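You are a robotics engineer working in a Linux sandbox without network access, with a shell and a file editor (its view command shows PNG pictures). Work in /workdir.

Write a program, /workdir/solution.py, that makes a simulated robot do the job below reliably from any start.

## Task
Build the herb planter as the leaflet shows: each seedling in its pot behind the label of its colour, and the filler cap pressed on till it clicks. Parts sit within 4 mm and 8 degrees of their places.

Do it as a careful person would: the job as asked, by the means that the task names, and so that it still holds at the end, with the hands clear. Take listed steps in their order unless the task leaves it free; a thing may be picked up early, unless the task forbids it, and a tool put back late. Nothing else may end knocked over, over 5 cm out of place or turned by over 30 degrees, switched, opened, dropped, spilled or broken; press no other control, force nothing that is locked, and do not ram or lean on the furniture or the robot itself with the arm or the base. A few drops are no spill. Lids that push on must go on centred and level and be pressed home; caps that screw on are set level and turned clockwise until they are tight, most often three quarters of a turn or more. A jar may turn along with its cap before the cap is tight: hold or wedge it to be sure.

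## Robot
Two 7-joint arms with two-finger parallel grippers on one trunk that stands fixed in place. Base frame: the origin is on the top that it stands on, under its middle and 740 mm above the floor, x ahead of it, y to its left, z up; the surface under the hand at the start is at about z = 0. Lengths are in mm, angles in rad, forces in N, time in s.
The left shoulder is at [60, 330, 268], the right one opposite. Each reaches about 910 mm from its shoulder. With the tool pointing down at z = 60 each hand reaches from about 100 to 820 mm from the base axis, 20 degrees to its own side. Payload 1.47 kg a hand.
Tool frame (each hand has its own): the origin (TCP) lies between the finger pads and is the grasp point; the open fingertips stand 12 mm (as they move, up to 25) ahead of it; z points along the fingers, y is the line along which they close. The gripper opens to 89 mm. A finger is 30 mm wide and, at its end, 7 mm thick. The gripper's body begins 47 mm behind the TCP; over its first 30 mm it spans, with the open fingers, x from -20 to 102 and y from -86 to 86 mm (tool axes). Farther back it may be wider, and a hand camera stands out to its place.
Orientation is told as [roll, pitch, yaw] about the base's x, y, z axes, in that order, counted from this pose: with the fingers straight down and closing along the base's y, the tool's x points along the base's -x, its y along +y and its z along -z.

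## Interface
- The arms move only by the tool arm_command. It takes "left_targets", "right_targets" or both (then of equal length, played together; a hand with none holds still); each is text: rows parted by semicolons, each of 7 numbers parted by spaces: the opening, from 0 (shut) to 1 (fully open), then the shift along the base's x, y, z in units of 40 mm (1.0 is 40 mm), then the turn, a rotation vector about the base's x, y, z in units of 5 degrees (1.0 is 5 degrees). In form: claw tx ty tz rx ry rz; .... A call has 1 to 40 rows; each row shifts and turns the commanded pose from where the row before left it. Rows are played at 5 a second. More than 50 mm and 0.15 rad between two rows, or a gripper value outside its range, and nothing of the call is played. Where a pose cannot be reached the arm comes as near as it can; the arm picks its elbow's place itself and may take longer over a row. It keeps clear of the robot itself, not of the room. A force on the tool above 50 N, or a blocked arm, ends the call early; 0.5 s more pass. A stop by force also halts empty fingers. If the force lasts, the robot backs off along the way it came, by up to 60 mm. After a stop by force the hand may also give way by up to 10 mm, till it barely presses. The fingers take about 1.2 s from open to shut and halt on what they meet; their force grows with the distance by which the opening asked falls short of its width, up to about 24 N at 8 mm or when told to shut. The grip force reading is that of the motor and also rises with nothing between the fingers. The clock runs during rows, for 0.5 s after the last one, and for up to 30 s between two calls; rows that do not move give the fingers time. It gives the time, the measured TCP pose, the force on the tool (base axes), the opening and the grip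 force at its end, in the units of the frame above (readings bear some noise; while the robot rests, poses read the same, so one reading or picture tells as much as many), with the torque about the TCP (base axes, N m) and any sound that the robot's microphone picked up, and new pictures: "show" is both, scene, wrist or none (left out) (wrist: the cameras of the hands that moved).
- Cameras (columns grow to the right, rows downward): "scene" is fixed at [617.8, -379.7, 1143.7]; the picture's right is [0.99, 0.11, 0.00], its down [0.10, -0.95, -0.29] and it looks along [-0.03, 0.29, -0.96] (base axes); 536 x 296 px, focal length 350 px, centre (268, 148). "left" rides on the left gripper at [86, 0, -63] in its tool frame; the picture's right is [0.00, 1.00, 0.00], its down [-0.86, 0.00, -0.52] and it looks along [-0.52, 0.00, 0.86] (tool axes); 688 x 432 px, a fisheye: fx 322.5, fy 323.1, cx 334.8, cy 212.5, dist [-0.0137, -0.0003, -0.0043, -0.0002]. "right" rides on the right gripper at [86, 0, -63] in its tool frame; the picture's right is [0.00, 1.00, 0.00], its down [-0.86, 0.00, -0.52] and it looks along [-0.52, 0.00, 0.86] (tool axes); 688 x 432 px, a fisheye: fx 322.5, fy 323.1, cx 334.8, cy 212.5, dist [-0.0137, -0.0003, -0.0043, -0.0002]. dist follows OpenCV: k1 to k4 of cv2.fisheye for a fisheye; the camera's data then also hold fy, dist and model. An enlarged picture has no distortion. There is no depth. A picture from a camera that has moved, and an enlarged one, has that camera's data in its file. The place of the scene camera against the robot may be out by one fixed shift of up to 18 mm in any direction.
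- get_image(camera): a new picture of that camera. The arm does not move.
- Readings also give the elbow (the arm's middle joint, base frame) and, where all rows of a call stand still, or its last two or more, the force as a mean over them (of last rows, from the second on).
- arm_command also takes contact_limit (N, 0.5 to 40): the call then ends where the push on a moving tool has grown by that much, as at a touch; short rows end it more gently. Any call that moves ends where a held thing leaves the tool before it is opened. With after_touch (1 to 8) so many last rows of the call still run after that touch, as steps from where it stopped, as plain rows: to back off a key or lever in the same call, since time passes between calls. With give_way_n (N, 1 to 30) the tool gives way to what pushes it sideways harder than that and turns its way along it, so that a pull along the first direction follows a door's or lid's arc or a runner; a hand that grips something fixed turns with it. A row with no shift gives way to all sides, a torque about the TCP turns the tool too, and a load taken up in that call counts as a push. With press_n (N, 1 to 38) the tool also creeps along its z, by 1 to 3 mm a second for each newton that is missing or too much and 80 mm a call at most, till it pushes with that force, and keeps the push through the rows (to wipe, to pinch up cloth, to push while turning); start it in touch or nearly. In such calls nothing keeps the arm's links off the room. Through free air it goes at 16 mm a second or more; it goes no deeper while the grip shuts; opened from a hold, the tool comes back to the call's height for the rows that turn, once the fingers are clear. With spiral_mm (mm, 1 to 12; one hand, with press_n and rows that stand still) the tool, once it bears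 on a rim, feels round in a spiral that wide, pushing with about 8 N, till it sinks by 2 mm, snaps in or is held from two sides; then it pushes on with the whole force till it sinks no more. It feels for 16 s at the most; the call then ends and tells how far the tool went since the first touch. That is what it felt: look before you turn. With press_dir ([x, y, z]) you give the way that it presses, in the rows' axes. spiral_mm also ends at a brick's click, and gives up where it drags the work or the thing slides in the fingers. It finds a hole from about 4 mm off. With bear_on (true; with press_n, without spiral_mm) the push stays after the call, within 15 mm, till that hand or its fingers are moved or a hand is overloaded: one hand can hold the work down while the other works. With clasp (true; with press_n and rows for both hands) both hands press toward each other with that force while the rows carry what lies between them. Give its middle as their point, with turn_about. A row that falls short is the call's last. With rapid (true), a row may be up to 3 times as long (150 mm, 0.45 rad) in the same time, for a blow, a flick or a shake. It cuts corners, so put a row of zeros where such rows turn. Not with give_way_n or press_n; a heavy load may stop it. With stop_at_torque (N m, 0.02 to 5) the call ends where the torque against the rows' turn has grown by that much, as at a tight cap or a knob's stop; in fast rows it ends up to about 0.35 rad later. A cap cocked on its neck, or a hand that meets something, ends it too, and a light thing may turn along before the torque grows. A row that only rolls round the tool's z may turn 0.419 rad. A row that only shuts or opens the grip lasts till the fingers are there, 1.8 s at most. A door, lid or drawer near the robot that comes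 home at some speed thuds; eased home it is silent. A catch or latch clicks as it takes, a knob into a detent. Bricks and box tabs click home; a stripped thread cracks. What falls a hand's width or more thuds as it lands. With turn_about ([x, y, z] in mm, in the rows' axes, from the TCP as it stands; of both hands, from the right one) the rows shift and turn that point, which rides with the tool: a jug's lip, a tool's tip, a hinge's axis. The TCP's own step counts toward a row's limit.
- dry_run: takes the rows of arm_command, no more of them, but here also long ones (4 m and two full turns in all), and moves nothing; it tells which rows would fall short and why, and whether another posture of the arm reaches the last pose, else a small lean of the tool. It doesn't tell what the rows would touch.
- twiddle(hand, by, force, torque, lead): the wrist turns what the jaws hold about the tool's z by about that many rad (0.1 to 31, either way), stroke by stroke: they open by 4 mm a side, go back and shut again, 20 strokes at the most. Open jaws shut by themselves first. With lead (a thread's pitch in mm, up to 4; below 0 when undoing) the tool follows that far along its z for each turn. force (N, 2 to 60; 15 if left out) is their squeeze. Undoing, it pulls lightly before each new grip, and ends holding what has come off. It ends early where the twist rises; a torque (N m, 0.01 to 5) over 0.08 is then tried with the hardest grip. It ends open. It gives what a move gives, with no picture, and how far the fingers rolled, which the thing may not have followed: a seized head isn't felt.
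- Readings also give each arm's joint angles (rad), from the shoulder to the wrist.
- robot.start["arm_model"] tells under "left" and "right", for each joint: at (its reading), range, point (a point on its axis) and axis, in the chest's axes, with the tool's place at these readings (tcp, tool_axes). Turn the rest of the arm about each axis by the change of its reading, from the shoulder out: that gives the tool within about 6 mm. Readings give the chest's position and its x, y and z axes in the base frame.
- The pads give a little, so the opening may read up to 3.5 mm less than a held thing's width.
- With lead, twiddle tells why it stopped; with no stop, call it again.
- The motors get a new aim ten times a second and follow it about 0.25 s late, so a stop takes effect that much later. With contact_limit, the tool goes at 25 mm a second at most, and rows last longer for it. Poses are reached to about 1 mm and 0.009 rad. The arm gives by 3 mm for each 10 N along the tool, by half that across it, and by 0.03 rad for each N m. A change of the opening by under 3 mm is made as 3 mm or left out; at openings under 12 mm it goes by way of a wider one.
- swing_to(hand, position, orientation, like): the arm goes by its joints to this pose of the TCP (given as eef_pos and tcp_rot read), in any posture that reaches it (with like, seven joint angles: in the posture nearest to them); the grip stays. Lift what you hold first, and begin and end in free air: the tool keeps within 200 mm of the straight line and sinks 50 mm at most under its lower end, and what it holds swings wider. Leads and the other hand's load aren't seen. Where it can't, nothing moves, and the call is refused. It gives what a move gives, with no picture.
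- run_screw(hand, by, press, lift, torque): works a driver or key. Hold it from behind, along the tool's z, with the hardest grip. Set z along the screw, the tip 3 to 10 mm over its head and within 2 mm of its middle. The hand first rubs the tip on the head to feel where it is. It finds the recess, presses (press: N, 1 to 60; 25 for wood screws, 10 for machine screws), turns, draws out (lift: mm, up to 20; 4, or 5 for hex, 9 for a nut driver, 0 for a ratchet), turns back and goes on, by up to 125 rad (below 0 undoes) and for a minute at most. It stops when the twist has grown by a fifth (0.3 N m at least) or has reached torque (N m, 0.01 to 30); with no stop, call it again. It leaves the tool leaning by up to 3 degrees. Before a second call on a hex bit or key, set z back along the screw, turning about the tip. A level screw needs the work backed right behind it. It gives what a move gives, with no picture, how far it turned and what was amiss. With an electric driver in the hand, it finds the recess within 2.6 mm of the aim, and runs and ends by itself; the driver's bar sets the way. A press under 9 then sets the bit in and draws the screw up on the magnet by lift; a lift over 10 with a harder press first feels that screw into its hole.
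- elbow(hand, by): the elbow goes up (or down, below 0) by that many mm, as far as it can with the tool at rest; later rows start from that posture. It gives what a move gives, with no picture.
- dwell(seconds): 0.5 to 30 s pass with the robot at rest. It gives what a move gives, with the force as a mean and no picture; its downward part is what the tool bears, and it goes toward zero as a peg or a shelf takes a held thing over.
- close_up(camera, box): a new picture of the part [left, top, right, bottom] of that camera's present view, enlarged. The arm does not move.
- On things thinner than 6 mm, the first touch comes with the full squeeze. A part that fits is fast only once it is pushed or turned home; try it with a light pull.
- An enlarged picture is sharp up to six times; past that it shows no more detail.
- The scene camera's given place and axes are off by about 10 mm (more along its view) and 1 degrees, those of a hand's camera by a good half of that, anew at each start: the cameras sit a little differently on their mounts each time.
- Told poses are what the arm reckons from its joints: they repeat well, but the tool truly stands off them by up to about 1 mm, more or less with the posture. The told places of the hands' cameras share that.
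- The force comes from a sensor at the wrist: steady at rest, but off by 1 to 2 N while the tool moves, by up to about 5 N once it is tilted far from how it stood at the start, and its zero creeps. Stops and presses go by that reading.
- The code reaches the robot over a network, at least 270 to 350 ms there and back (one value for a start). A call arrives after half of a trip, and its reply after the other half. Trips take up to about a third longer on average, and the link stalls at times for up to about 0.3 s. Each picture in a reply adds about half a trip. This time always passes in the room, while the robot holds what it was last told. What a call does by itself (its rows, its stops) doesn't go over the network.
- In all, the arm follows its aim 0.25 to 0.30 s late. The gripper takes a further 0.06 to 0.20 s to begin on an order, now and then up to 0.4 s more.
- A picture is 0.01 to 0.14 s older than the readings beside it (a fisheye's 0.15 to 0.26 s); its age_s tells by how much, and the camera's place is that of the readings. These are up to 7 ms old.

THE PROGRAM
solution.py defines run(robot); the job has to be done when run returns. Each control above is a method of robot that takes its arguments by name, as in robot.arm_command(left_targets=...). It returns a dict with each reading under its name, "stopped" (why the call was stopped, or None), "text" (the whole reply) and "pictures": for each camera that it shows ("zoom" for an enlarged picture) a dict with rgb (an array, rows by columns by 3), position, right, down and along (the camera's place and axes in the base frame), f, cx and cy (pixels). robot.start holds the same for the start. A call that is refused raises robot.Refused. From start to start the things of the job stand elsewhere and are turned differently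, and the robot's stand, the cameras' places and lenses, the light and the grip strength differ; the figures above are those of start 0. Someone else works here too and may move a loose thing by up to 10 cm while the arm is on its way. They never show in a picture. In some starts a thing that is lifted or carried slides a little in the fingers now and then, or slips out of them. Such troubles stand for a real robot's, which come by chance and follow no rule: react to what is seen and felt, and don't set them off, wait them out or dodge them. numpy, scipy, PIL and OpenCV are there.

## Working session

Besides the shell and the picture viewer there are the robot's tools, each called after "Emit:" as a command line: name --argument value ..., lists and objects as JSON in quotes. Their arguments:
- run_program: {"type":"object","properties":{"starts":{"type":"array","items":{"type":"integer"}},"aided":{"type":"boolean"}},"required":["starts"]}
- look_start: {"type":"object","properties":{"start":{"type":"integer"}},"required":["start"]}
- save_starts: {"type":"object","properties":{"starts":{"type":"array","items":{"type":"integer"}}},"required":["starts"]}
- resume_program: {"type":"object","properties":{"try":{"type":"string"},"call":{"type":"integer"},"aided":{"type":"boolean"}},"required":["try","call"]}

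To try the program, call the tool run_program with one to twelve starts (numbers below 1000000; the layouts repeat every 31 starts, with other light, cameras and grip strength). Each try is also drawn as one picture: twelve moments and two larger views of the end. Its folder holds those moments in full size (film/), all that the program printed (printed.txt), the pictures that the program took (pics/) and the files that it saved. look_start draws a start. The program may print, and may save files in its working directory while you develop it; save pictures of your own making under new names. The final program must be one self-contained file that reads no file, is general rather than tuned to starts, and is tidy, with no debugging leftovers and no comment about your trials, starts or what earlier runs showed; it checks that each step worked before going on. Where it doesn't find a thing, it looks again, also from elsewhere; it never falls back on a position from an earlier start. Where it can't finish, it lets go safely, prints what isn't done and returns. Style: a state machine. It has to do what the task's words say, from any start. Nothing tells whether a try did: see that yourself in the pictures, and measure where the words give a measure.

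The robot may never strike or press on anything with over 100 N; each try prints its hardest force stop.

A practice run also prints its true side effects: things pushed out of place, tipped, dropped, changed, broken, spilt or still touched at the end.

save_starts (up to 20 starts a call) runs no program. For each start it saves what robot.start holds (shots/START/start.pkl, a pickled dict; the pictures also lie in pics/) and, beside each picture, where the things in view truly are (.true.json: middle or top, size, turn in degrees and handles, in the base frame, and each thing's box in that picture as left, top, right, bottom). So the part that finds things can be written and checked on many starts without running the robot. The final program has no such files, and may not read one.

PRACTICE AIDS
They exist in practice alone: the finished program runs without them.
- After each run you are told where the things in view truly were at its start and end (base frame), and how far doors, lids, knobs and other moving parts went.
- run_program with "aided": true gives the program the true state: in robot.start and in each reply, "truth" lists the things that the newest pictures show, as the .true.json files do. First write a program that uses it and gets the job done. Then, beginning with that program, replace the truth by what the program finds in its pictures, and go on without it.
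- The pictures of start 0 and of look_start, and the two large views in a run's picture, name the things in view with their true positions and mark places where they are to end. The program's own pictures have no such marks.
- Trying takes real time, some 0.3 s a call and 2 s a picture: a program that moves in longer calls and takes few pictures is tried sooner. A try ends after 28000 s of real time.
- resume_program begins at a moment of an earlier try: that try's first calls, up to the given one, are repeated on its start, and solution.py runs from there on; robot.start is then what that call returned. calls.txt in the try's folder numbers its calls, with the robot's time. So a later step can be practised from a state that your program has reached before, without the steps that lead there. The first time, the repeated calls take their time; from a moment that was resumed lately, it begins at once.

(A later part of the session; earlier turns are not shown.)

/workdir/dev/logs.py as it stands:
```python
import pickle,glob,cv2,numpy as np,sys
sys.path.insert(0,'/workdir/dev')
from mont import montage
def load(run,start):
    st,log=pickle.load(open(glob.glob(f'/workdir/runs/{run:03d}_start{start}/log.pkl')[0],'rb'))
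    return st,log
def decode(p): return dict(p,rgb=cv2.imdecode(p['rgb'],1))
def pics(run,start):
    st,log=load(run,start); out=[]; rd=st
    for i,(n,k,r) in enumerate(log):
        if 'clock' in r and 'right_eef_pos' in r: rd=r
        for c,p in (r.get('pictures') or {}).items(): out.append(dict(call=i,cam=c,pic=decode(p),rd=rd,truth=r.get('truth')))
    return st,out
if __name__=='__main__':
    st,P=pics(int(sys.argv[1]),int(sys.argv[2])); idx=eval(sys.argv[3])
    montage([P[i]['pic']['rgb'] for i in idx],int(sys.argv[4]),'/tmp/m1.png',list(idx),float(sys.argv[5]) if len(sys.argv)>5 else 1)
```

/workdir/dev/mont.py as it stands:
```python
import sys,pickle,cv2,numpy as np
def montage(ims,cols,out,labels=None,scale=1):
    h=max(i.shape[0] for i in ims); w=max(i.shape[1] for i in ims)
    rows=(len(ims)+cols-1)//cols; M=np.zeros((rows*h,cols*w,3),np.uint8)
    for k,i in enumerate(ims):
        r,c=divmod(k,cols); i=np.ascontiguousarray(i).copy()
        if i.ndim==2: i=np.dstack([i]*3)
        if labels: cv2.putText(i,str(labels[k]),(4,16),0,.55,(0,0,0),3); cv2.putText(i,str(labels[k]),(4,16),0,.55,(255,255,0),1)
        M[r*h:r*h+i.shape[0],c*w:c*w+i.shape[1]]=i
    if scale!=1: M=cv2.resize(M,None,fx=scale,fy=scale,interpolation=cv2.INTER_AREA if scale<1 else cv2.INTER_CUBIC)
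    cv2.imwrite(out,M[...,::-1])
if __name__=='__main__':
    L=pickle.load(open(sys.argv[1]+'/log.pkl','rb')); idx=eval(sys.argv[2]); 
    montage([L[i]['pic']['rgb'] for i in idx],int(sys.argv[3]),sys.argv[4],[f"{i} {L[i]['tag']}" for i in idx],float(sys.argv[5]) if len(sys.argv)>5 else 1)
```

Emit:
run_program --starts '[8,9,10,12,13]' --aided true

```text
start 8: the program ran to its end; ended at 1447 s after 657 calls; force stops 0; side effects: none; picture: runs/018_start8/film.png
truly, at the start (base frame, mm): glazed trough middle [405.0, -156.0, 35.0], turned 45.0 degrees; planter deck middle [430.0, 41.0, 32.0], turned 0.0 degrees; clay herb pot middle [225.0, 71.0, 30.0], turned 0.0 degrees; sweet basil seedling middle [620.0, -24.0, 44.0], turned 0.0 degrees; sweet basil label middle [692.0, -119.0, 31.0], turned 0.0 degrees; herb cloche middle [103.0, 151.0, 40.0], turned -75.0 degrees; clay herb pot middle [225.0, -24.0, 30.0], turned 0.0 degrees; red perilla seedling middle [620.0, -119.0, 44.0], turned 0.0 degrees; red perilla label middle [692.0, 71.0, 31.0], turned 0.0 degrees; herb cloche middle [130.0, 49.0, 50.0], turned -100.0 degrees; clay herb pot middle [225.0, -119.0, 30.0], turned 0.0 degrees; golden marjoram seedling middle [638.0, 74.0, 44.0], turned 170.0 degrees; golden marjoram label middle [692.0, -24.0, 31.0], turned 0.0 degrees; herb cloche middle [122.0, -202.0, 40.0], turned 122.0 degrees; water gauge middle [765.0, 26.0, 48.0], turned 0.0 degrees; filler cap middle [745.0, -70.0, 20.0], turned -105.0 degrees
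truly, at the end (base frame, mm): glazed trough middle [424.0, -282.0, 25.0], turned 0.0 degrees; planter deck middle [425.0, -281.0, 52.0], turned 0.0 degrees; clay herb pot middle [331.0, -268.0, 42.0], turned 0.0 degrees; sweet basil seedling middle [331.0, -267.0, 60.0], turned 70.0 degrees; sweet basil label middle [692.0, -119.0, 31.0], turned 0.0 degrees; herb cloche middle [332.0, -268.0, 88.0], turned -74.0 degrees; clay herb pot middle [400.0, -267.0, 42.0], turned -4.0 degrees; red perilla seedling middle [401.0, -268.0, 60.0], turned 6.0 degrees; red perilla label middle [692.0, 71.0, 31.0], turned 0.0 degrees; herb cloche middle [260.0, -260.0, 32.0], turned 6.0 degrees; clay herb pot middle [471.0, -267.0, 42.0], turned 1.0 degrees; golden marjoram seedling middle [471.0, -268.0, 60.0], turned 170.0 degrees; golden marjoram label middle [692.0, -24.0, 31.0], turned 0.0 degrees; herb cloche middle [401.0, -267.0, 88.0], turned 120.0 degrees; water gauge middle [765.0, 26.0, 48.0], turned 0.0 degrees; filler cap middle [745.0, -70.0, 20.0], turned -105.0 degrees
Cannot go on: the cloche will not go into its place
Not done: cloche, green label, purple label, yellow label, gauge, cap, the cap's click
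calls 657 clock 1447.1 cpu 326

start 9: the program ran to its end; ended at 1520 s after 818 calls; force stops 0; side effects: hp label1 on the floor; picture: runs/018_start9/film.png
truly, at the start (base frame, mm): glazed trough middle [392.0, -203.0, 33.0], turned -113.0 degrees; planter deck middle [430.0, 41.0, 32.0], turned 0.0 degrees; clay herb pot middle [225.0, 71.0, 30.0], turned 0.0 degrees; sweet basil seedling middle [620.0, -24.0, 44.0], turned 0.0 degrees; sweet basil label middle [692.0, -119.0, 31.0], turned 0.0 degrees; herb cloche middle [140.0, 74.0, 50.0], turned -75.0 degrees; clay herb pot middle [225.0, -24.0, 30.0], turned 0.0 degrees; red perilla seedling middle [620.0, -119.0, 44.0], turned 0.0 degrees; red perilla label middle [692.0, 71.0, 31.0], turned 0.0 degrees; herb cloche middle [115.0, -24.0, 50.0], turned 0.0 degrees; clay herb pot middle [225.0, -119.0, 30.0], turned 0.0 degrees; golden marjoram seedling middle [623.0, 90.0, 44.0], turned -171.0 degrees; golden marjoram label middle [692.0, -24.0, 31.0], turned 0.0 degrees; herb cloche middle [99.0, -207.0, 40.0], turned 154.0 degrees; water gauge middle [765.0, 26.0, 48.0], turned 0.0 degrees; filler cap middle [765.0, -74.0, 20.0], turned 0.0 degrees
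truly, at the end (base frame, mm): glazed trough middle [437.0, -280.0, 25.0], turned 180.0 degrees; planter deck middle [438.0, -281.0, 52.0], turned 0.0 degrees; clay herb pot middle [344.0, -267.0, 42.0], turned 1.0 degrees; sweet basil seedling middle [345.0, -267.0, 60.0], turned 0.0 degrees; sweet basil label middle [343.0, -319.0, 69.0], turned -1.0 degrees; herb cloche middle [344.0, -267.0, 88.0], turned -95.0 degrees; clay herb pot middle [413.0, -267.0, 42.0], turned -32.0 degrees; red perilla seedling middle [414.0, -267.0, 60.0], turned -121.0 degrees; red perilla label middle [-264.0, -553.0, -737.0], turned 118.0 degrees; herb cloche middle [413.0, -267.0, 88.0], turned -2.0 degrees; clay herb pot middle [484.0, -267.0, 42.0], turned 92.0 degrees; golden marjoram seedling middle [484.0, -266.0, 60.0], turned -172.0 degrees; golden marjoram label middle [692.0, -24.0, 31.0], turned 0.0 degrees; herb cloche middle [485.0, -267.0, 88.0], turned 154.0 degrees; water gauge middle [765.0, 26.0, 48.0], turned 0.0 degrees; filler cap middle [765.0, -74.0, 20.0], turned 0.0 degrees
Cannot go on: no purple label is to be seen
Not done: purple label, yellow label, gauge, cap, the cap's click
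calls 818 clock 1519.7 cpu 152

start 10: the program ran to its end; ended at 1241 s after 618 calls; force stops 0; side effects: none; picture: runs/018_start10/film.png
truly, at the start (base frame, mm): glazed trough middle [417.0, -199.0, 33.0], turned 97.0 degrees; planter deck middle [430.0, 41.0, 32.0], turned 0.0 degrees; clay herb pot middle [225.0, 71.0, 30.0], turned 0.0 degrees; sweet basil seedling middle [638.0, -18.0, 44.0], turned 0.0 degrees; sweet basil label middle [692.0, -119.0, 31.0], turned 0.0 degrees; herb cloche middle [133.0, 116.0, 50.0], turned -94.0 degrees; clay herb pot middle [225.0, -24.0, 30.0], turned 0.0 degrees; red perilla seedling middle [620.0, -119.0, 44.0], turned 0.0 degrees; red perilla label middle [692.0, 71.0, 31.0], turned 0.0 degrees; herb cloche middle [115.0, -24.0, 50.0], turned 0.0 degrees; clay herb pot middle [225.0, -119.0, 30.0], turned 0.0 degrees; golden marjoram seedling middle [638.0, 89.0, 44.0], turned 106.0 degrees; golden marjoram label middle [692.0, -24.0, 31.0], turned 0.0 degrees; herb cloche middle [115.0, -119.0, 50.0], turned 0.0 degrees; water gauge middle [765.0, 26.0, 48.0], turned 0.0 degrees; filler cap middle [765.0, -74.0, 20.0], turned 0.0 degrees
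truly, at the end (base frame, mm): glazed trough middle [426.0, -278.0, 25.0], turned 0.0 degrees; planter deck middle [427.0, -279.0, 52.0], turned 0.0 degrees; clay herb pot middle [403.0, -266.0, 42.0], turned -47.0 degrees; sweet basil seedling middle [332.0, -265.0, 60.0], turned -2.0 degrees; sweet basil label middle [225.0, -24.0, 13.0], turned 30.0 degrees; herb cloche middle [332.0, -265.0, 88.0], turned -94.0 degrees; clay herb pot middle [332.0, -265.0, 42.0], turned 0.0 degrees; red perilla seedling middle [403.0, -266.0, 60.0], turned -2.0 degrees; red perilla label middle [692.0, 71.0, 31.0], turned 0.0 degrees; herb cloche middle [404.0, -266.0, 88.0], turned -11.0 degrees; clay herb pot middle [472.0, -265.0, 42.0], turned 0.0 degrees; golden marjoram seedling middle [473.0, -265.0, 60.0], turned 147.0 degrees; golden marjoram label middle [692.0, -24.0, 31.0], turned 0.0 degrees; herb cloche middle [472.0, -264.0, 88.0], turned -40.0 degrees; water gauge middle [765.0, 26.0, 48.0], turned 0.0 degrees; filler cap middle [765.0, -74.0, 20.0], turned 0.0 degrees
Cannot go on: the green label will not go into its place
Not done: green label, purple label, yellow label, gauge, cap, the cap's click
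calls 618 clock 1241.0 cpu 166

start 12: the program ran to its end; ended at 1239 s after 632 calls; force stops 0; side effects: none; picture: runs/018_start12/film.png
truly, at the start (base frame, mm): glazed trough middle [430.0, -96.0, 35.0], turned 0.0 degrees; planter deck middle [430.0, 41.0, 32.0], turned 0.0 degrees; clay herb pot middle [225.0, 71.0, 30.0], turned 0.0 degrees; sweet basil seedling middle [620.0, -24.0, 44.0], turned 0.0 degrees; sweet basil label middle [692.0, -119.0, 31.0], turned 0.0 degrees; herb cloche middle [59.0, 148.0, 45.0], turned 173.0 degrees; clay herb pot middle [225.0, -24.0, 30.0], turned 0.0 degrees; red perilla seedling middle [620.0, -119.0, 44.0], turned 0.0 degrees; red perilla label middle [692.0, 71.0, 31.0], turned 0.0 degrees; herb cloche middle [115.0, -24.0, 50.0], turned 0.0 degrees; clay herb pot middle [225.0, -119.0, 30.0], turned 0.0 degrees; golden marjoram seedling middle [628.0, 85.0, 44.0], turned -97.0 degrees; golden marjoram label middle [692.0, -24.0, 31.0], turned 0.0 degrees; herb cloche middle [115.0, -119.0, 50.0], turned 0.0 degrees; water gauge middle [765.0, 26.0, 48.0], turned 0.0 degrees; filler cap middle [753.0, -76.0, 20.0], turned 99.0 degrees
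truly, at the end (base frame, mm): glazed trough middle [434.0, -278.0, 25.0], turned 0.0 degrees; planter deck middle [434.0, -278.0, 52.0], turned 0.0 degrees; clay herb pot middle [340.0, -264.0, 42.0], turned -15.0 degrees; sweet basil seedling middle [340.0, -264.0, 60.0], turned 11.0 degrees; sweet basil label middle [339.0, -315.0, 69.0], turned 0.0 degrees; herb cloche middle [411.0, -264.0, 88.0], turned 171.0 degrees; clay herb pot middle [410.0, -264.0, 42.0], turned 0.0 degrees; red perilla seedling middle [411.0, -264.0, 60.0], turned 0.0 degrees; red perilla label middle [628.0, -36.0, 13.0], turned -2.0 degrees; herb cloche middle [340.0, -265.0, 88.0], turned -4.0 degrees; clay herb pot middle [480.0, -265.0, 42.0], turned 0.0 degrees; golden marjoram seedling middle [480.0, -264.0, 60.0], turned -95.0 degrees; golden marjoram label middle [692.0, -24.0, 31.0], turned 0.0 degrees; herb cloche middle [480.0, -265.0, 88.0], turned -64.0 degrees; water gauge middle [765.0, 26.0, 48.0], turned 0.0 degrees; filler cap middle [753.0, -76.0, 20.0], turned 99.0 degrees
Cannot go on: the purple label will not go into its place
Not done: purple label, yellow label, gauge, cap, the cap's click
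calls 632 clock 1239.2 cpu 152

start 13: the program ran to its end; ended at 1217 s after 654 calls; force stops 0; side effects: none; picture: runs/018_start13/film.png
truly, at the start (base frame, mm): glazed trough middle [434.0, -173.0, 34.0], turned 73.0 degrees; planter deck middle [430.0, 41.0, 32.0], turned 0.0 degrees; clay herb pot middle [225.0, 71.0, 30.0], turned 0.0 degrees; sweet basil seedling middle [620.0, -24.0, 44.0], turned 0.0 degrees; sweet basil label middle [692.0, -119.0, 31.0], turned 0.0 degrees; herb cloche middle [126.0, 105.0, 50.0], turned 98.0 degrees; clay herb pot middle [225.0, -24.0, 30.0], turned 0.0 degrees; red perilla seedling middle [620.0, -119.0, 44.0], turned 0.0 degrees; red perilla label middle [692.0, 71.0, 31.0], turned 0.0 degrees; herb cloche middle [115.0, -24.0, 50.0], turned 0.0 degrees; clay herb pot middle [225.0, -119.0, 30.0], turned 0.0 degrees; golden marjoram seedling middle [620.0, 71.0, 44.0], turned 0.0 degrees; golden marjoram label middle [692.0, -24.0, 31.0], turned 0.0 degrees; herb cloche middle [165.0, -210.0, 40.0], turned 165.0 degrees; water gauge middle [765.0, 26.0, 48.0], turned 0.0 degrees; filler cap middle [765.0, -74.0, 20.0], turned 0.0 degrees
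truly, at the end (base frame, mm): glazed trough middle [431.0, -281.0, 25.0], turned 0.0 degrees; planter deck middle [432.0, -281.0, 52.0], turned -1.0 degrees; clay herb pot middle [477.0, -267.0, 42.0], turned -46.0 degrees; sweet basil seedling middle [336.0, -266.0, 60.0], turned 33.0 degrees; sweet basil label middle [336.0, -316.0, 69.0], turned 179.0 degrees; herb cloche middle [337.0, -265.0, 88.0], turned 98.0 degrees; clay herb pot middle [337.0, -266.0, 42.0], turned 0.0 degrees; red perilla seedling middle [408.0, -267.0, 60.0], turned 0.0 degrees; red perilla label middle [576.0, -90.0, 13.0], turned -80.0 degrees; herb cloche middle [408.0, -267.0, 88.0], turned -1.0 degrees; clay herb pot middle [408.0, -268.0, 42.0], turned 13.0 degrees; golden marjoram seedling middle [478.0, -268.0, 60.0], turned 1.0 degrees; golden marjoram label middle [692.0, -24.0, 31.0], turned 0.0 degrees; herb cloche middle [476.0, -267.0, 88.0], turned 162.0 degrees; water gauge middle [765.0, 26.0, 48.0], turned 0.0 degrees; filler cap middle [765.0, -74.0, 20.0], turned 0.0 degrees
Cannot go on: the purple label will not go into its place
Not done: purple label, yellow label, gauge, cap, the cap's click
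calls 654 clock 1217.0 cpu 128
```

```bash
cd /workdir/dev; for s in 10 12 13; do echo "=== $s"; n=$(grep -n "INJECTED drop .* label" ../runs/018_start$s/trace.txt | head -1 | cut -d: -f1); tail -n +$n ../runs/018_start$s/trace.txt | grep -v '\] > ' | grep -v "\] free\|\] planter\|\] both" | cut -c1-200 | tail -42; done
```

```text
=== 10
[532 1058s p164] search green label 1 3 [(array([ 606., -187.,    3.]), 90, np.float64(0.57))]
[533 1058s p164] detour green label [ 606. -187.    3.] cost 3.1 w 38 take (591.3 -203.5 28.9) r(0.3 -24.7 -131.4) leave (235.3 -41.3 38.9) r(-0.0 -27.0 -60.0) 0
[536 1071s p165] look (619.6 -172.0 2.8) r(90.2 -0.1 -41.6) E0.63 C0.81 truth [606.0, -188.0, 3.0] yaw -41.0 tilt 90
[538 1074s p166] look (619.8 -171.8 2.0) r(88.8 -0.0 -41.5) E0.58 C0.70 truth [606.0, -188.0, 3.0] yaw -41.0 tilt 90
[540 1078s p166] descend 16.6 left -0.1 F [0.2 0.4 1.4]  None
[541 1080s p166] shut 38.0 26.9 F [0.  0.5 1.3] off [ 0.2  -1.12 -0.18]
[542 1080s p167] held (-0.0 0.1 -0.2) r(-0.2 -0.0 0.1) E0.35 C0.61 TRUE-est [-0.2  0.4 -0.8] tilt 90/89
[544 1083s p168] feel 38.0 26.9 
[544 1083s p168] in hand still E0.44 C0.75 best E0.44 C0.75 (-0.0 -0.0 -0.0) r(-0.0 0.0 0.0) TRUE-est [-0.3  0.4 -0.9] tilt 90/89 
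[547 1090s p169] feel 38.0 27.3 
[547 1090s p169] in hand still E0.45 C0.61 best E0.45 C0.61 (-0.0 -0.0 -0.0) r(-0.0 0.0 0.0) TRUE-est [-0.7 -0.2 -0.1] tilt 89/88 
[547 1090s p169] miss [ 0.   -0.97 -9.18] askew 0.2
[549 1092s p170] feel 38.0 27.6 
[549 1092s p170] in hand still E0.45 C0.59 best E0.45 C0.59 (-0.0 -0.0 -0.0) r(-0.0 0.0 -0.0) TRUE-est [-0.8 -0.5 -0.4] tilt 89/88 
[549 1092s p170] miss [-0.28 -0.06  0.13] askew 0.2
[551 1097s p170] descend 7.7 left 2.1 F [-0.2  0.4  1.7] stopped in row 4 (right hand): the force on the tool changed by as muc None
[551 1097s p170] insert (0, 0) early 0.0 short -0.4
[554 1100s p171] check green label (-0.2 1.9 -0.5) r(3.4 0.1 0.1) off 0.9 E0.69 C0.66 truth [225.0, -24.0, 13.0] yaw 30.0 tilt 90
[555 1100s p171] plan green label [225. -23.  13.] cost 4.7 w 38 take (235.5 -41.9 37.5) r(0.2 46.4 -59.7) leave (332.2 -340.4 89.8) r(0.0 -45.0 90.0) 6
[558 1107s p172] look (214.0 -4.6 10.6) r(93.6 0.1 30.1) E0.72 C0.49 truth [225.0, -24.0, 13.0] yaw 30.0 tilt 90
[560 1110s p173] look (214.0 -4.7 12.2) r(96.0 -0.0 30.1) E0.76 C0.36 truth [225.0, -24.0, 13.0] yaw 30.0 tilt 90
[560 1110s p173] shove 198.9711995663545 [-0. -1.  0.] [42] None
[573 1140s p176] patch green label [224.47 -22.75  19.  ] 0.29
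[573 1140s p176] search green label 1 3 [(array([225., -22.,  13.]), 90, np.float64(0.6))]
[574 1140s p176] plan green label [225. -22.  13.] cost 4.9 w 38 take (240.2 -49.8 37.9) r(1.5 45.2 -58.9) leave (332.2 -340.4 99.8) r(0.0 -45.0 90.0) 6
[577 1150s p177] look (213.9 -4.7 10.2) r(92.7 -1.1 30.0) E0.72 C0.37 truth [225.0, -24.0, 13.0] yaw 30.0 tilt 90
[579 1152s p178] look (213.7 -4.7 11.6) r(95.7 -0.7 30.0) E0.67 C0.40 truth [225.0, -24.0, 13.0] yaw 30.0 tilt 90
[579 1152s p178] shove 198.972774196885 [-0. -1.  0.] [42] None
[592 1183s p181] patch green label [224.21 -22.75  19.  ] 0.29
[592 1183s p181] search green label 1 3 [(array([225., -22.,  13.]), 91, np.float64(0.61))]
[593 1183s p181] plan green label [225. -22.  13.] cost 5.1 w 38 take (240.1 -50.0 37.7) r(2.1 45.6 -58.7) leave (332.2 -340.4 99.8) r(0.0 -45.0 90.0) 6
[596 1192s p182] look (214.0 -4.8 10.3) r(92.5 -1.3 30.0) E0.70 C0.35 truth [225.0, -24.0, 13.0] yaw 30.0 tilt 90
[598 1195s p183] look (214.0 -4.7 11.7) r(95.8 -1.1 30.1) E0.75 C0.39 truth [225.0, -24.0, 13.0] yaw 30.0 tilt 90
[598 1195s p183] shove 198.93408460654612 [-0. -1.  0.] [42] None
[611 1225s p186] patch green label [224.5  -22.79  19.  ] 0.3
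[611 1225s p186] search green label 1 3 [(array([225., -23.,  13.]), 90, np.float64(0.6))]
[612 1225s p186] plan green label [225. -23.  13.] cost 4.9 w 38 take (240.1 -49.9 37.9) r(1.4 45.1 -59.1) leave (332.2 -340.4 99.8) r(0.0 -45.0 90.0) 6
[615 1234s p187] look (214.3 -4.7 9.0) r(92.0 -1.4 29.9) E0.77 C0.39 truth [225.0, -24.0, 13.0] yaw 30.0 tilt 90
[617 1236s p188] look (213.9 -4.7 11.5) r(95.6 -0.9 30.1) E0.77 C0.39 truth [225.0, -24.0, 13.0] yaw 30.0 tilt 90
[617 1236s p188] Cannot go on: the green label will not go into its place
[618 1241s p188] Not done: green label, purple label, yellow label, gauge, cap, the cap's click
[618 1241s p188] calls 618 clock 1241.0 cpu 166
=== 12
[540 1028s p169] INJECTED drop purple label [603.8, -56.9, 108.8]
[542 1032s p169] travel [ 409.7  -322.09  131.44] top 181.9244356028037 off 333.8560725498376 the held thing left the tool
[544 1033s p170] feel 0.0 18.5 SLIPPED
[555 1056s p173] patch purple label [631.3  -32.08  19.  ] 0.27
[555 1056s p173] search purple label 1 3 [(array([629., -36.,  13.]), 90, np.float64(0.62))]
[556 1056s p173] plan purple label [629. -36.  13.] cost 4.6 w 38 take (628.9 -56.8 38.0) r(-0.2 45.0 -91.4) leave (409.7 -340.4 90.6) r(-0.1 -45.1 90.0) 6
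[559 1064s p174] look (629.1 -15.2 10.0) r(90.4 1.3 -0.4) E0.70 C0.69 truth [628.0, -36.0, 13.0] yaw -2.0 tilt 90
[561 1067s p175] look (629.5 -15.3 11.7) r(96.0 1.4 -1.6) E0.79 C0.37 truth [628.0, -36.0, 13.0] yaw -2.0 tilt 90
[561 1067s p175] shove 186.46357520299762 [-0. -1.  0.] [42] None
[574 1100s p178] patch purple label [628.83 -30.13  22.  ] 0.33
[574 1100s p178] search purple label 1 3 [(array([629., -35.,  13.]), 91, np.float64(0.58))]
[575 1100s p178] plan purple label [629. -35.  13.] cost 4.6 w 38 take (627.7 -57.0 37.7) r(-0.1 45.6 -93.0) leave (409.7 -340.4 90.6) r(-0.1 -45.1 90.0) 6
[578 1111s p179] look (629.6 -15.1 9.9) r(94.6 0.2 -2.1) E0.73 C0.65 truth [628.0, -36.0, 13.0] yaw -2.0 tilt 90
[580 1113s p180] look (629.7 -14.9 11.4) r(96.5 0.8 -1.6) E0.73 C0.27 truth [628.0, -36.0, 13.0] yaw -2.0 tilt 90
[580 1113s p180] shove 186.80785253235445 [-0. -1.  0.] [42] None
[593 1146s p183] patch purple label [629.   -29.79  22.  ] 0.32
[593 1146s p183] search purple label 1 3 [(array([629., -36.,  13.]), 90, np.float64(0.57))]
[594 1146s p183] plan purple label [629. -36.  13.] cost 4.6 w 38 take (627.1 -66.7 38.0) r(0.4 44.7 -92.7) leave (409.7 -340.4 100.6) r(-0.1 -45.1 90.0) 6
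[597 1156s p184] look (629.6 -14.7 9.0) r(92.3 -0.6 -1.6) E0.77 C0.38 truth [628.0, -36.0, 13.0] yaw -2.0 tilt 90
[599 1159s p185] look (629.6 -14.8 10.0) r(94.4 -0.0 -1.7) E0.71 C0.31 truth [628.0, -36.0, 13.0] yaw -2.0 tilt 90
[599 1159s p185] shove 186.90696105671387 [-0. -1.  0.] [42] None
[612 1191s p188] patch purple label [629.03 -29.69  22.  ] 0.32
[612 1191s p188] search purple label 1 3 [(array([629., -35.,  13.]), 91, np.float64(0.58))]
[613 1191s p188] plan purple label [629. -35.  13.] cost 4.7 w 38 take (627.6 -57.0 37.5) r(-0.2 46.0 -93.2) leave (409.7 -340.4 90.6) r(-0.1 -45.1 90.0) 6
[616 1201s p189] look (629.6 -15.0 9.6) r(94.2 0.3 -2.0) E0.73 C0.60 truth [628.0, -36.0, 13.0] yaw -2.0 tilt 90
[618 1204s p190] look (629.5 -15.2 12.2) r(97.2 0.9 -1.6) E0.73 C0.30 truth [628.0, -36.0, 13.0] yaw -2.0 tilt 90
[618 1204s p190] shove 186.61311526943987 [-0. -1.  0.] [42] None
[631 1236s p193] patch purple label [628.89 -29.98  22.  ] 0.32
[631 1236s p193] search purple label 1 3 [(array([629., -35.,  13.]), 90, np.float64(0.58))]
[631 1236s p193] Cannot go on: the purple label will not go into its place
[632 1239s p193] Not done: purple label, yellow label, gauge, cap, the cap's click
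[632 1239s p193] calls 632 clock 1239.2 cpu 152
=== 13
[550  997s p162] plan purple label [691.  71.  31.] cost 3.5 w 38 take (691.1 63.8 64.7) r(0.1 29.7 -89.4) leave (405.3 -325.1 102.6) r(-0.0 30.1 -90.5) 8
[553 1008s p163] look (690.9 70.3 10.0) r(0.0 -0.0 -0.5) E0.64 C0.61 truth [692.0, 71.0, 31.0] yaw 0.0 tilt 0
[555 1011s p164] look (691.0 70.2 10.0) r(-0.0 -0.0 0.2) E0.58 C0.52 truth [692.0, 71.0, 31.0] yaw 0.0 tilt 0
[557 1015s p164] descend 27.5 left 0.1 F [-0.2 -0.9  1.1]  None
[558 1017s p164] shut 38.0 27.4 F [-0.2 -0.9  1.1] off [ 0.44 -0.06  0.23]
[559 1017s p165] held (-0.1 0.4 -0.1) r(0.4 0.1 0.2) E0.46 C0.45 TRUE-est [0.5 1.2 0.3] tilt 0/0
[561 1019s p166] feel 38.0 27.3 
[561 1019s p166] in hand still E0.64 C0.46 best E0.64 C0.46 (-0.0 0.0 -0.0) r(-0.0 0.0 -0.0) TRUE-est [0.5 1.3 0.6] tilt 0/0 
[562 1022s p166] INJECTED drop purple label [573.9, -96.6, 111.0]
[564 1026s p166] travel [ 405.26 -325.64  130.67] top 194.1400765586015 off 291.0685934362824 the held thing left the tool
[566 1028s p167] feel 0.0 20.3 SLIPPED
[577 1050s p170] patch purple label [569.87 -91.96  22.  ] 0.43
[577 1050s p170] search purple label 1 3 [(array([575., -90.,  13.]), 89, np.float64(0.65))]
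[578 1050s p170] plan purple label [575. -90.  13.] cost 4.1 w 38 take (545.2 -95.5 39.0) r(-0.5 43.8 -170.2) leave (405.1 -343.0 100.0) r(0.0 -45.1 89.5) 6
[581 1059s p171] look (595.5 -86.6 8.8) r(90.6 1.0 -79.4) E0.61 C0.41 truth [576.0, -90.0, 13.0] yaw -80.0 tilt 90
[583 1061s p172] look (596.1 -86.9 9.1) r(92.8 0.3 -79.8) E0.78 C0.39 truth [576.0, -90.0, 13.0] yaw -80.0 tilt 90
[583 1061s p172] shove 135.55354530000074 [-0.01 -1.    0.01] [42] None
[596 1091s p175] patch purple label [569.43 -93.59  22.  ] 0.39
[596 1091s p175] search purple label 1 3 [(array([575., -90.,  13.]), 88, np.float64(0.64))]
[597 1091s p175] plan purple label [575. -90.  13.] cost 4.0 w 38 take (545.3 -95.5 39.1) r(-0.3 43.2 -170.0) leave (405.1 -343.0 100.0) r(0.0 -45.1 89.5) 6
[600 1100s p176] look (595.4 -86.6 8.3) r(90.1 0.6 -79.7) E0.69 C0.49 truth [576.0, -90.0, 13.0] yaw -80.0 tilt 90
[602 1102s p177] look (595.9 -86.6 10.4) r(94.0 -0.0 -79.8) E0.73 C0.45 truth [576.0, -90.0, 13.0] yaw -80.0 tilt 90
[602 1102s p177] shove 135.8349922541775 [-0.01 -1.    0.01] [42] None
[615 1132s p180] patch purple label [569.29 -93.3   22.  ] 0.38
[615 1132s p180] patch purple label [605.29 -84.3   16.  ] 0.03
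[615 1132s p180] search purple label 1 3 [(array([576., -90.,  13.]), 88, np.float64(0.62))]
[616 1132s p180] plan purple label [576. -90.  13.] cost 4.1 w 38 take (545.5 -95.3 39.2) r(-0.5 43.2 -170.2) leave (405.1 -343.0 100.0) r(0.0 -45.1 89.5) 6
[619 1141s p181] look (595.5 -86.9 8.1) r(89.7 0.7 -79.8) E0.74 C0.45 truth [576.0, -90.0, 13.0] yaw -80.0 tilt 90
[621 1143s p182] look (595.9 -87.0 10.0) r(93.6 -0.1 -79.8) E0.78 C0.44 truth [576.0, -90.0, 13.0] yaw -80.0 tilt 90
[621 1143s p182] shove 135.45256725333147 [-0.01 -1.    0.01] [42] None
[634 1173s p185] patch purple label [569.24 -93.68  22.  ] 0.39
[634 1173s p185] patch purple label [605.24 -84.68  16.  ] 0.03
[634 1173s p185] search purple label 1 3 [(array([575., -90.,  13.]), 89, np.float64(0.62))]
[635 1173s p185] plan purple label [575. -90.  13.] cost 4.0 w 38 take (544.9 -95.6 39.2) r(0.1 43.6 -169.6) leave (405.1 -343.0 100.0) r(0.0 -45.1 89.5) 6
[638 1182s p186] look (595.5 -86.6 8.2) r(89.9 0.2 -79.6) E0.71 C0.48 truth [576.0, -90.0, 13.0] yaw -80.0 tilt 90
[640 1184s p187] look (596.1 -86.6 10.2) r(93.8 -0.6 -79.7) E0.70 C0.44 truth [576.0, -90.0, 13.0] yaw -80.0 tilt 90
[640 1184s p187] shove 135.78707114145692 [-0.01 -1.    0.01] [42] None
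[653 1214s p190] patch purple label [569.42 -90.35  22.  ] 0.4
[653 1214s p190] search purple label 1 3 [(array([576., -90.,  14.]), 88, np.float64(0.62))]
[653 1214s p190] Cannot go on: the purple label will not go into its place
[654 1217s p190] Not done: purple label, yellow label, gauge, cap, the cap's click
[654 1217s p190] calls 654 clock 1217.0 cpu 128
```

```bash
cd /workdir/dev; for s in 8 9; do echo "=== $s"; n=$(grep -n "INJECTED drop" ../runs/018_start$s/trace.txt | tail -1 | cut -d: -f1); tail -n +$n ../runs/018_start$s/trace.txt | grep -v '\] > ' | grep -v "\] free\|\] planter\|\] both\|patch\|feel" | sed 's/np.float64//g; s/array//g' | cut -c1-190 | head -36; done
```

```text
=== 8
[384  700s p119] INJECTED drop cloche [273.8, -121.3, 169.1]
[386  703s p119] travel [ 401.14 -267.73  196.8 ] top 217.1127586274109 off 201.59034894561643 the held thing left the tool
[399  726s p123] search cloche 1 3 []
[408  750s p126] search cloche 1 3 []
[417  776s p129] search cloche 1 3 []
[426  795s p132] search cloche 1 3 []
[436  818s p135] search cloche 1 3 []
[445  844s p138] search cloche 1 3 []
[454  863s p141] search cloche 1 3 [(([ 261., -259.,   32.]), 135, (0.46))]
[455  863s p141] plan cloche [ 123. -201.   44.] cost 1.8 w 14 take (128.1 -194.1 98.5) r(-1.0 -30.9 -119.5) leave (404.5 -261.4 142.5) r(-0.1 -30.0 -120.1) 99
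[458  888s p142] look (122.6 -201.7 -0.1) r(0.0 0.0 0.0) E0.69 C0.63 truth [122.0, -202.0, 40.0] yaw 122.0 tilt 0
[460  891s p143] look (122.4 -201.5 0.1) r(0.0 -0.0 0.0) E0.66 C0.56 truth [122.0, -202.0, 40.0] yaw 122.0 tilt 0
[462  896s p143] descend 28.3 left 0.7 F [ 0.4 -0.4 -0.4]  None
[463  898s p143] shut 14.1 26.3 F [ 0.3 -0.3 -0.1] off [ 0.51 -1.31  0.32]
[464  898s p144] held (-0.1 -0.3 0.4) r(-0.3 0.3 -0.0) E0.59 C0.30 TRUE-est [-0.5 -0.6  0.3] tilt 0/0
[466  900s p145] in hand still E0.56 C0.30 best E0.56 C0.30 (-0.0 -0.0 -0.0) r(0.0 0.0 0.0) TRUE-est [-1.2 -0.3  0.1] tilt 0/0 
[469  907s p146] in hand still E0.45 C0.29 best E0.45 C0.29 (-0.0 -0.0 0.0) r(-0.0 0.0 -0.0) TRUE-est [-0.2 -0.3  0.6] tilt 1/0 
[469  907s p146] miss [  1.34  -0.44 -37.97] askew 0.4
[471  910s p147] in hand still E0.53 C0.28 best E0.53 C0.28 (-0.0 -0.0 -0.0) r(-0.0 0.0 -0.0) TRUE-est [-0.3  0.5  0.3] tilt 1/0 
[471  910s p147] miss [0.17 0.01 0.44] askew 0.4
[473  915s p147] descend 21.5 left 2.6 F [ 0.2 -0.4  0.1] stopped in row 11 (right hand): the force on the tool changed by as mu None
[473  915s p147] insert (0, 0) early 0.0 short 0.1
[476  919s p148] check cloche (0.8 0.1 0.1) r(-0.1 -0.2 -0.0) off 0.7 E0.73 C0.68 truth [401.0, -267.0, 88.0] yaw 120.0 tilt 0
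[476  919s p148] shove 28.09553699901278 [ 1. -0.  0.] [42] None
[489  959s p151] search cloche 1 3 []
[498  984s p154] search cloche 1 3 []
[507 1009s p157] search cloche 1 3 []
[516 1036s p160] search cloche 1 3 []
[525 1057s p163] search cloche 1 3 []
[534 1078s p166] search cloche 1 3 []
[543 1104s p169] search cloche 1 3 []
[552 1123s p172] search cloche 1 3 []
[564 1154s p176] search cloche 1 4 [(([ 328., -275.,   32.]), 89, (0.55)), (([ 267., -260.,   37.]), 134, (0.46))]
[564 1154s p176] shove -39.40629624060716 [ 1. -0.  0.] [42] None
[577 1200s p179] search cloche 1 3 [(([ 400., -264.,   43.]), 0, (0.68))]
[577 1200s p179] shove -38.84173643714249 [-0. -1.  0.] [42] None
=== 9
[653 1189s p202] INJECTED drop purple label [412.2, -323.0, 180.3]
[655 1193s p202] travel [ 411.71 -324.17  130.72] top 180.9752538995845 off 129.6897200707903 the held thing left the tool
[660 1199s p204] check purple label (0.6 -4.1 0.1) r(1.1 0.0 0.2) off 4.5 E0.28 C0.00 truth [-264.0, -553.0, -737.0] yaw 118.0 tilt 90
[664 1207s p205] check purple label (0.8 -7.9 -0.3) r(-2.6 0.0 -0.6) off 7.0 E0.35 C0.00 truth [-264.0, -553.0, -737.0] yaw 118.0 tilt 90
[667 1213s p206] check purple label (0.1 -1.2 0.5) r(-1.0 1.6 -2.5) off 1.2 E0.14 C0.00 truth [-264.0, -553.0, -737.0] yaw 118.0 tilt 90
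[667 1213s p206] search purple label 1 3 []
[676 1232s p209] search purple label 1 3 []
[678 1237s p209] travel [ 499.14 -270.    193.77] top 199.62379313714803 off 2.7100603104526106 None
[685 1250s p212] search purple label 1 3 []
[690 1265s p213] travel [649.03  11.2  199.06] top 199.06040658216148 off 2.5656067781742293 None
[694 1272s p215] search purple label 1 3 []
[703 1287s p218] search purple label 1 3 []
[712 1304s p221] search purple label 1 3 []
[721 1322s p224] search purple label 1 3 []
[730 1340s p227] search purple label 1 3 []
[742 1366s p231] search purple label 1 4 []
[755 1391s p235] search purple label 1 4 []
[769 1417s p239] search purple label 1 4 []
[779 1439s p242] search purple label 1 3 []
[791 1466s p246] search purple label 1 4 []
[804 1491s p250] search purple label 1 4 []
[817 1517s p254] search purple label 1 4 []
[817 1517s p254] Cannot go on: no purple label is to be seen
[818 1520s p254] Not done: purple label, yellow label, gauge, cap, the cap's click
[818 1520s p254] calls 818 clock 1519.7 cpu 152
```

```bash
cd /workdir/dev; python3 logs.py 18 8 "120 121 122 176 177 178" 3 0.8; grep -n "gone" ../runs/018_start8/trace.txt | cut -c1-150
```

```text
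Traceback (most recent call last):
  File "/workdir/dev/logs.py", line 15, in <module>
    st,P=pics(int(sys.argv[1]),int(sys.argv[2])); idx=eval(sys.argv[3])
                                                      ~~~~^^^^^^^^^^^^^
  File "<string>", line 1
    120 121 122 176 177 178
        ^^^
SyntaxError: invalid syntax
```

View /tmp/m1.png

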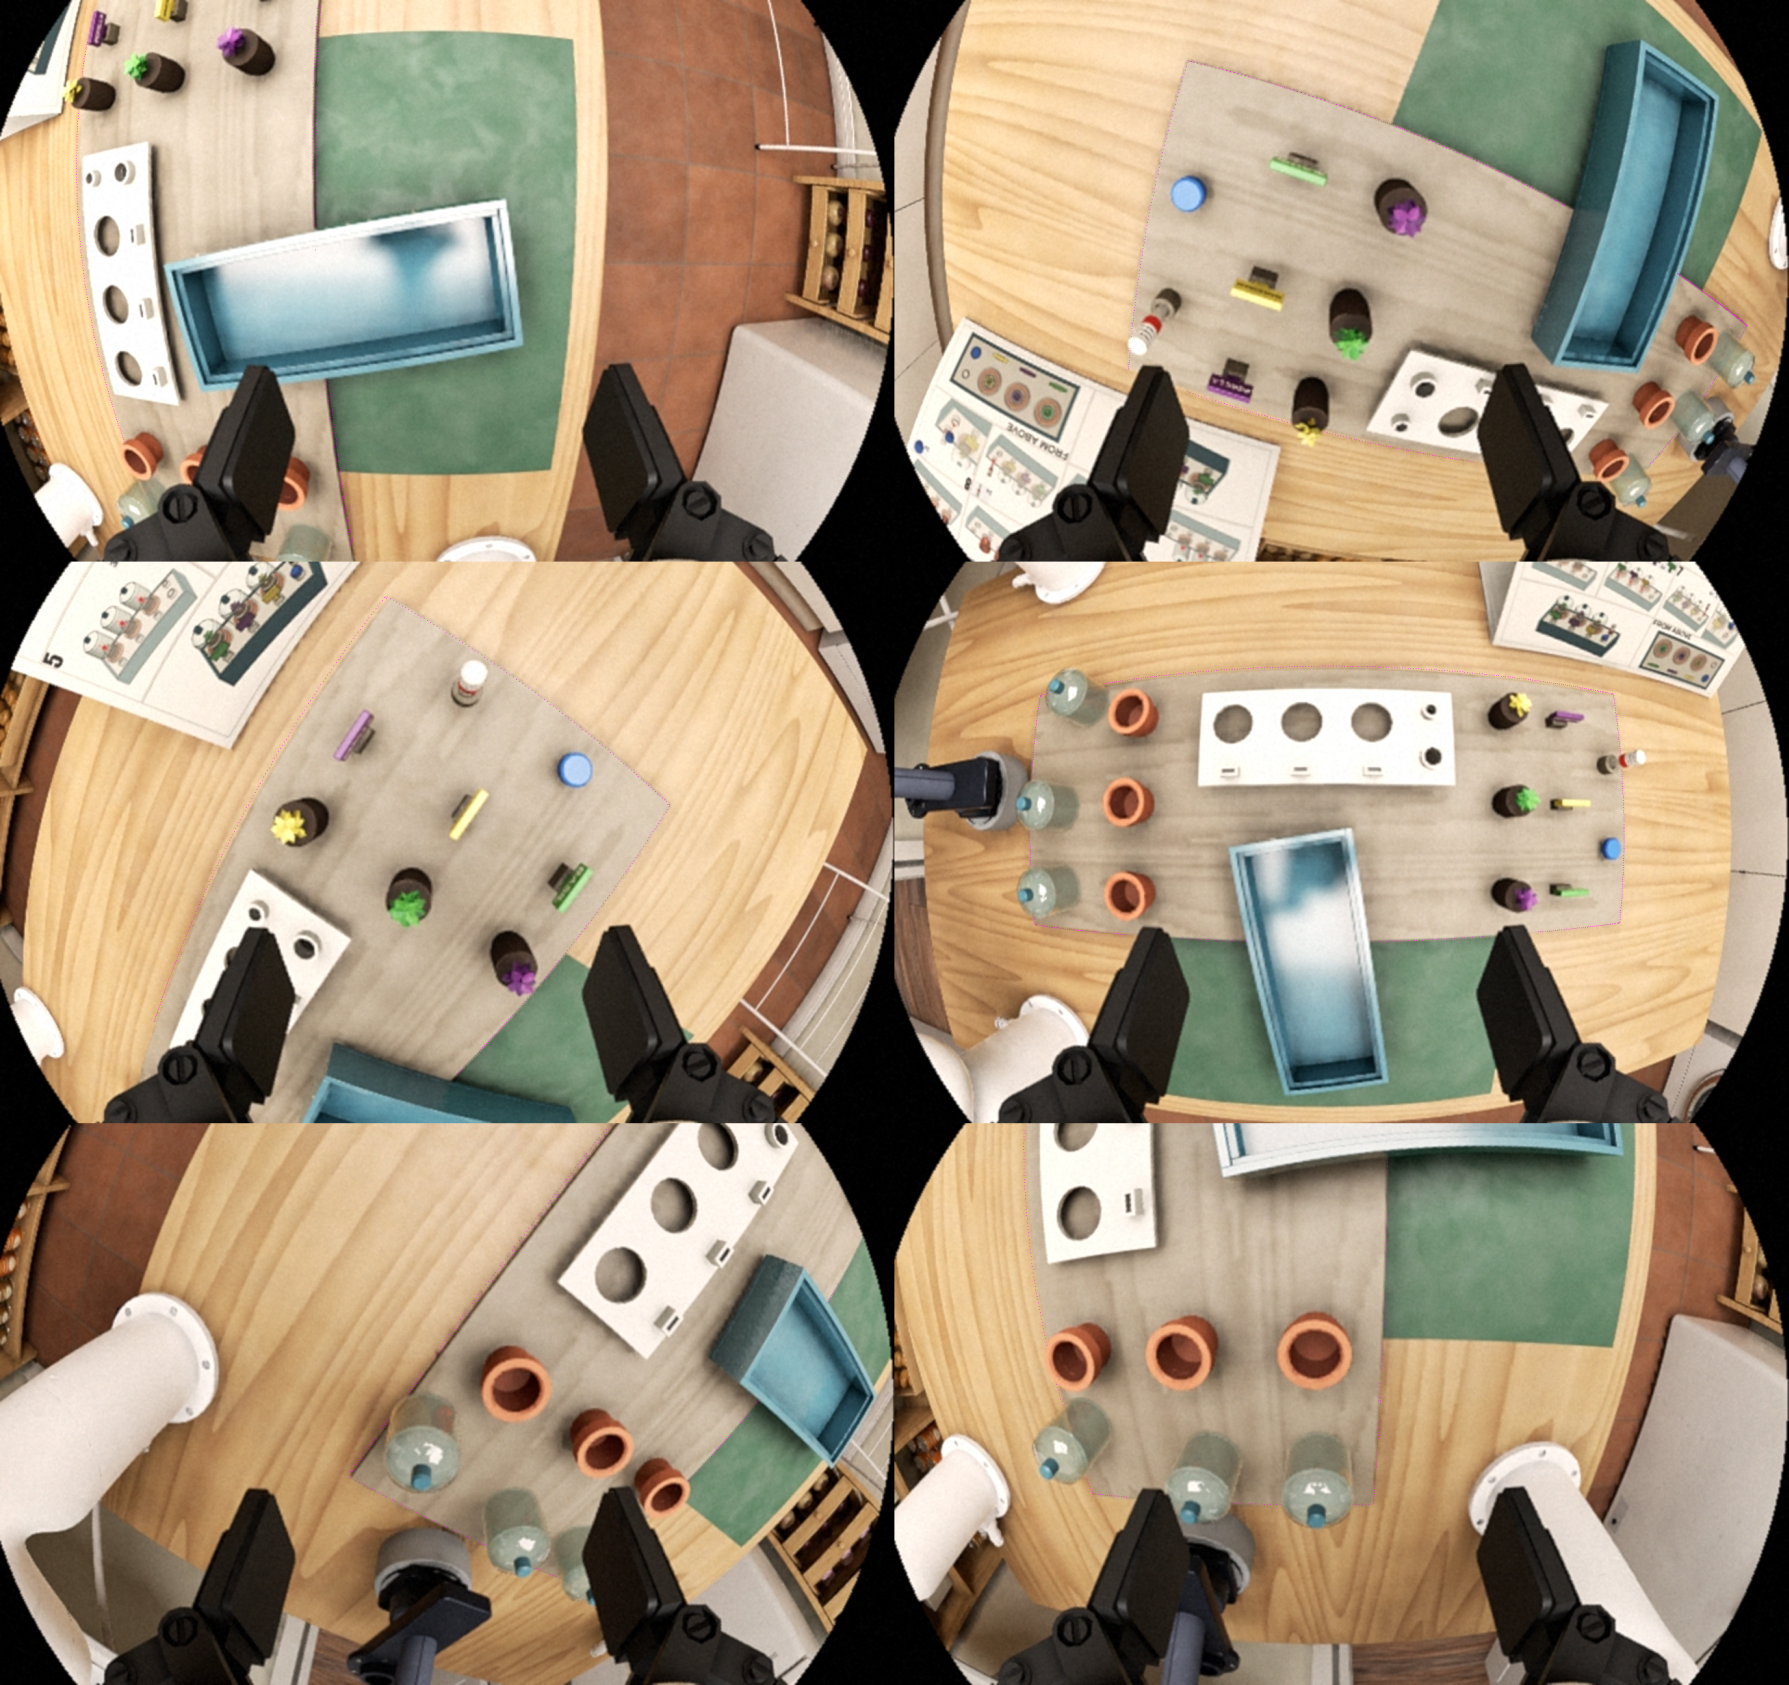

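```bash
cd /workdir/dev; python3 logs.py 18 8 "[120,121,122,176,177,178]" 3 0.8 && echo ok
```

```text
ok
```

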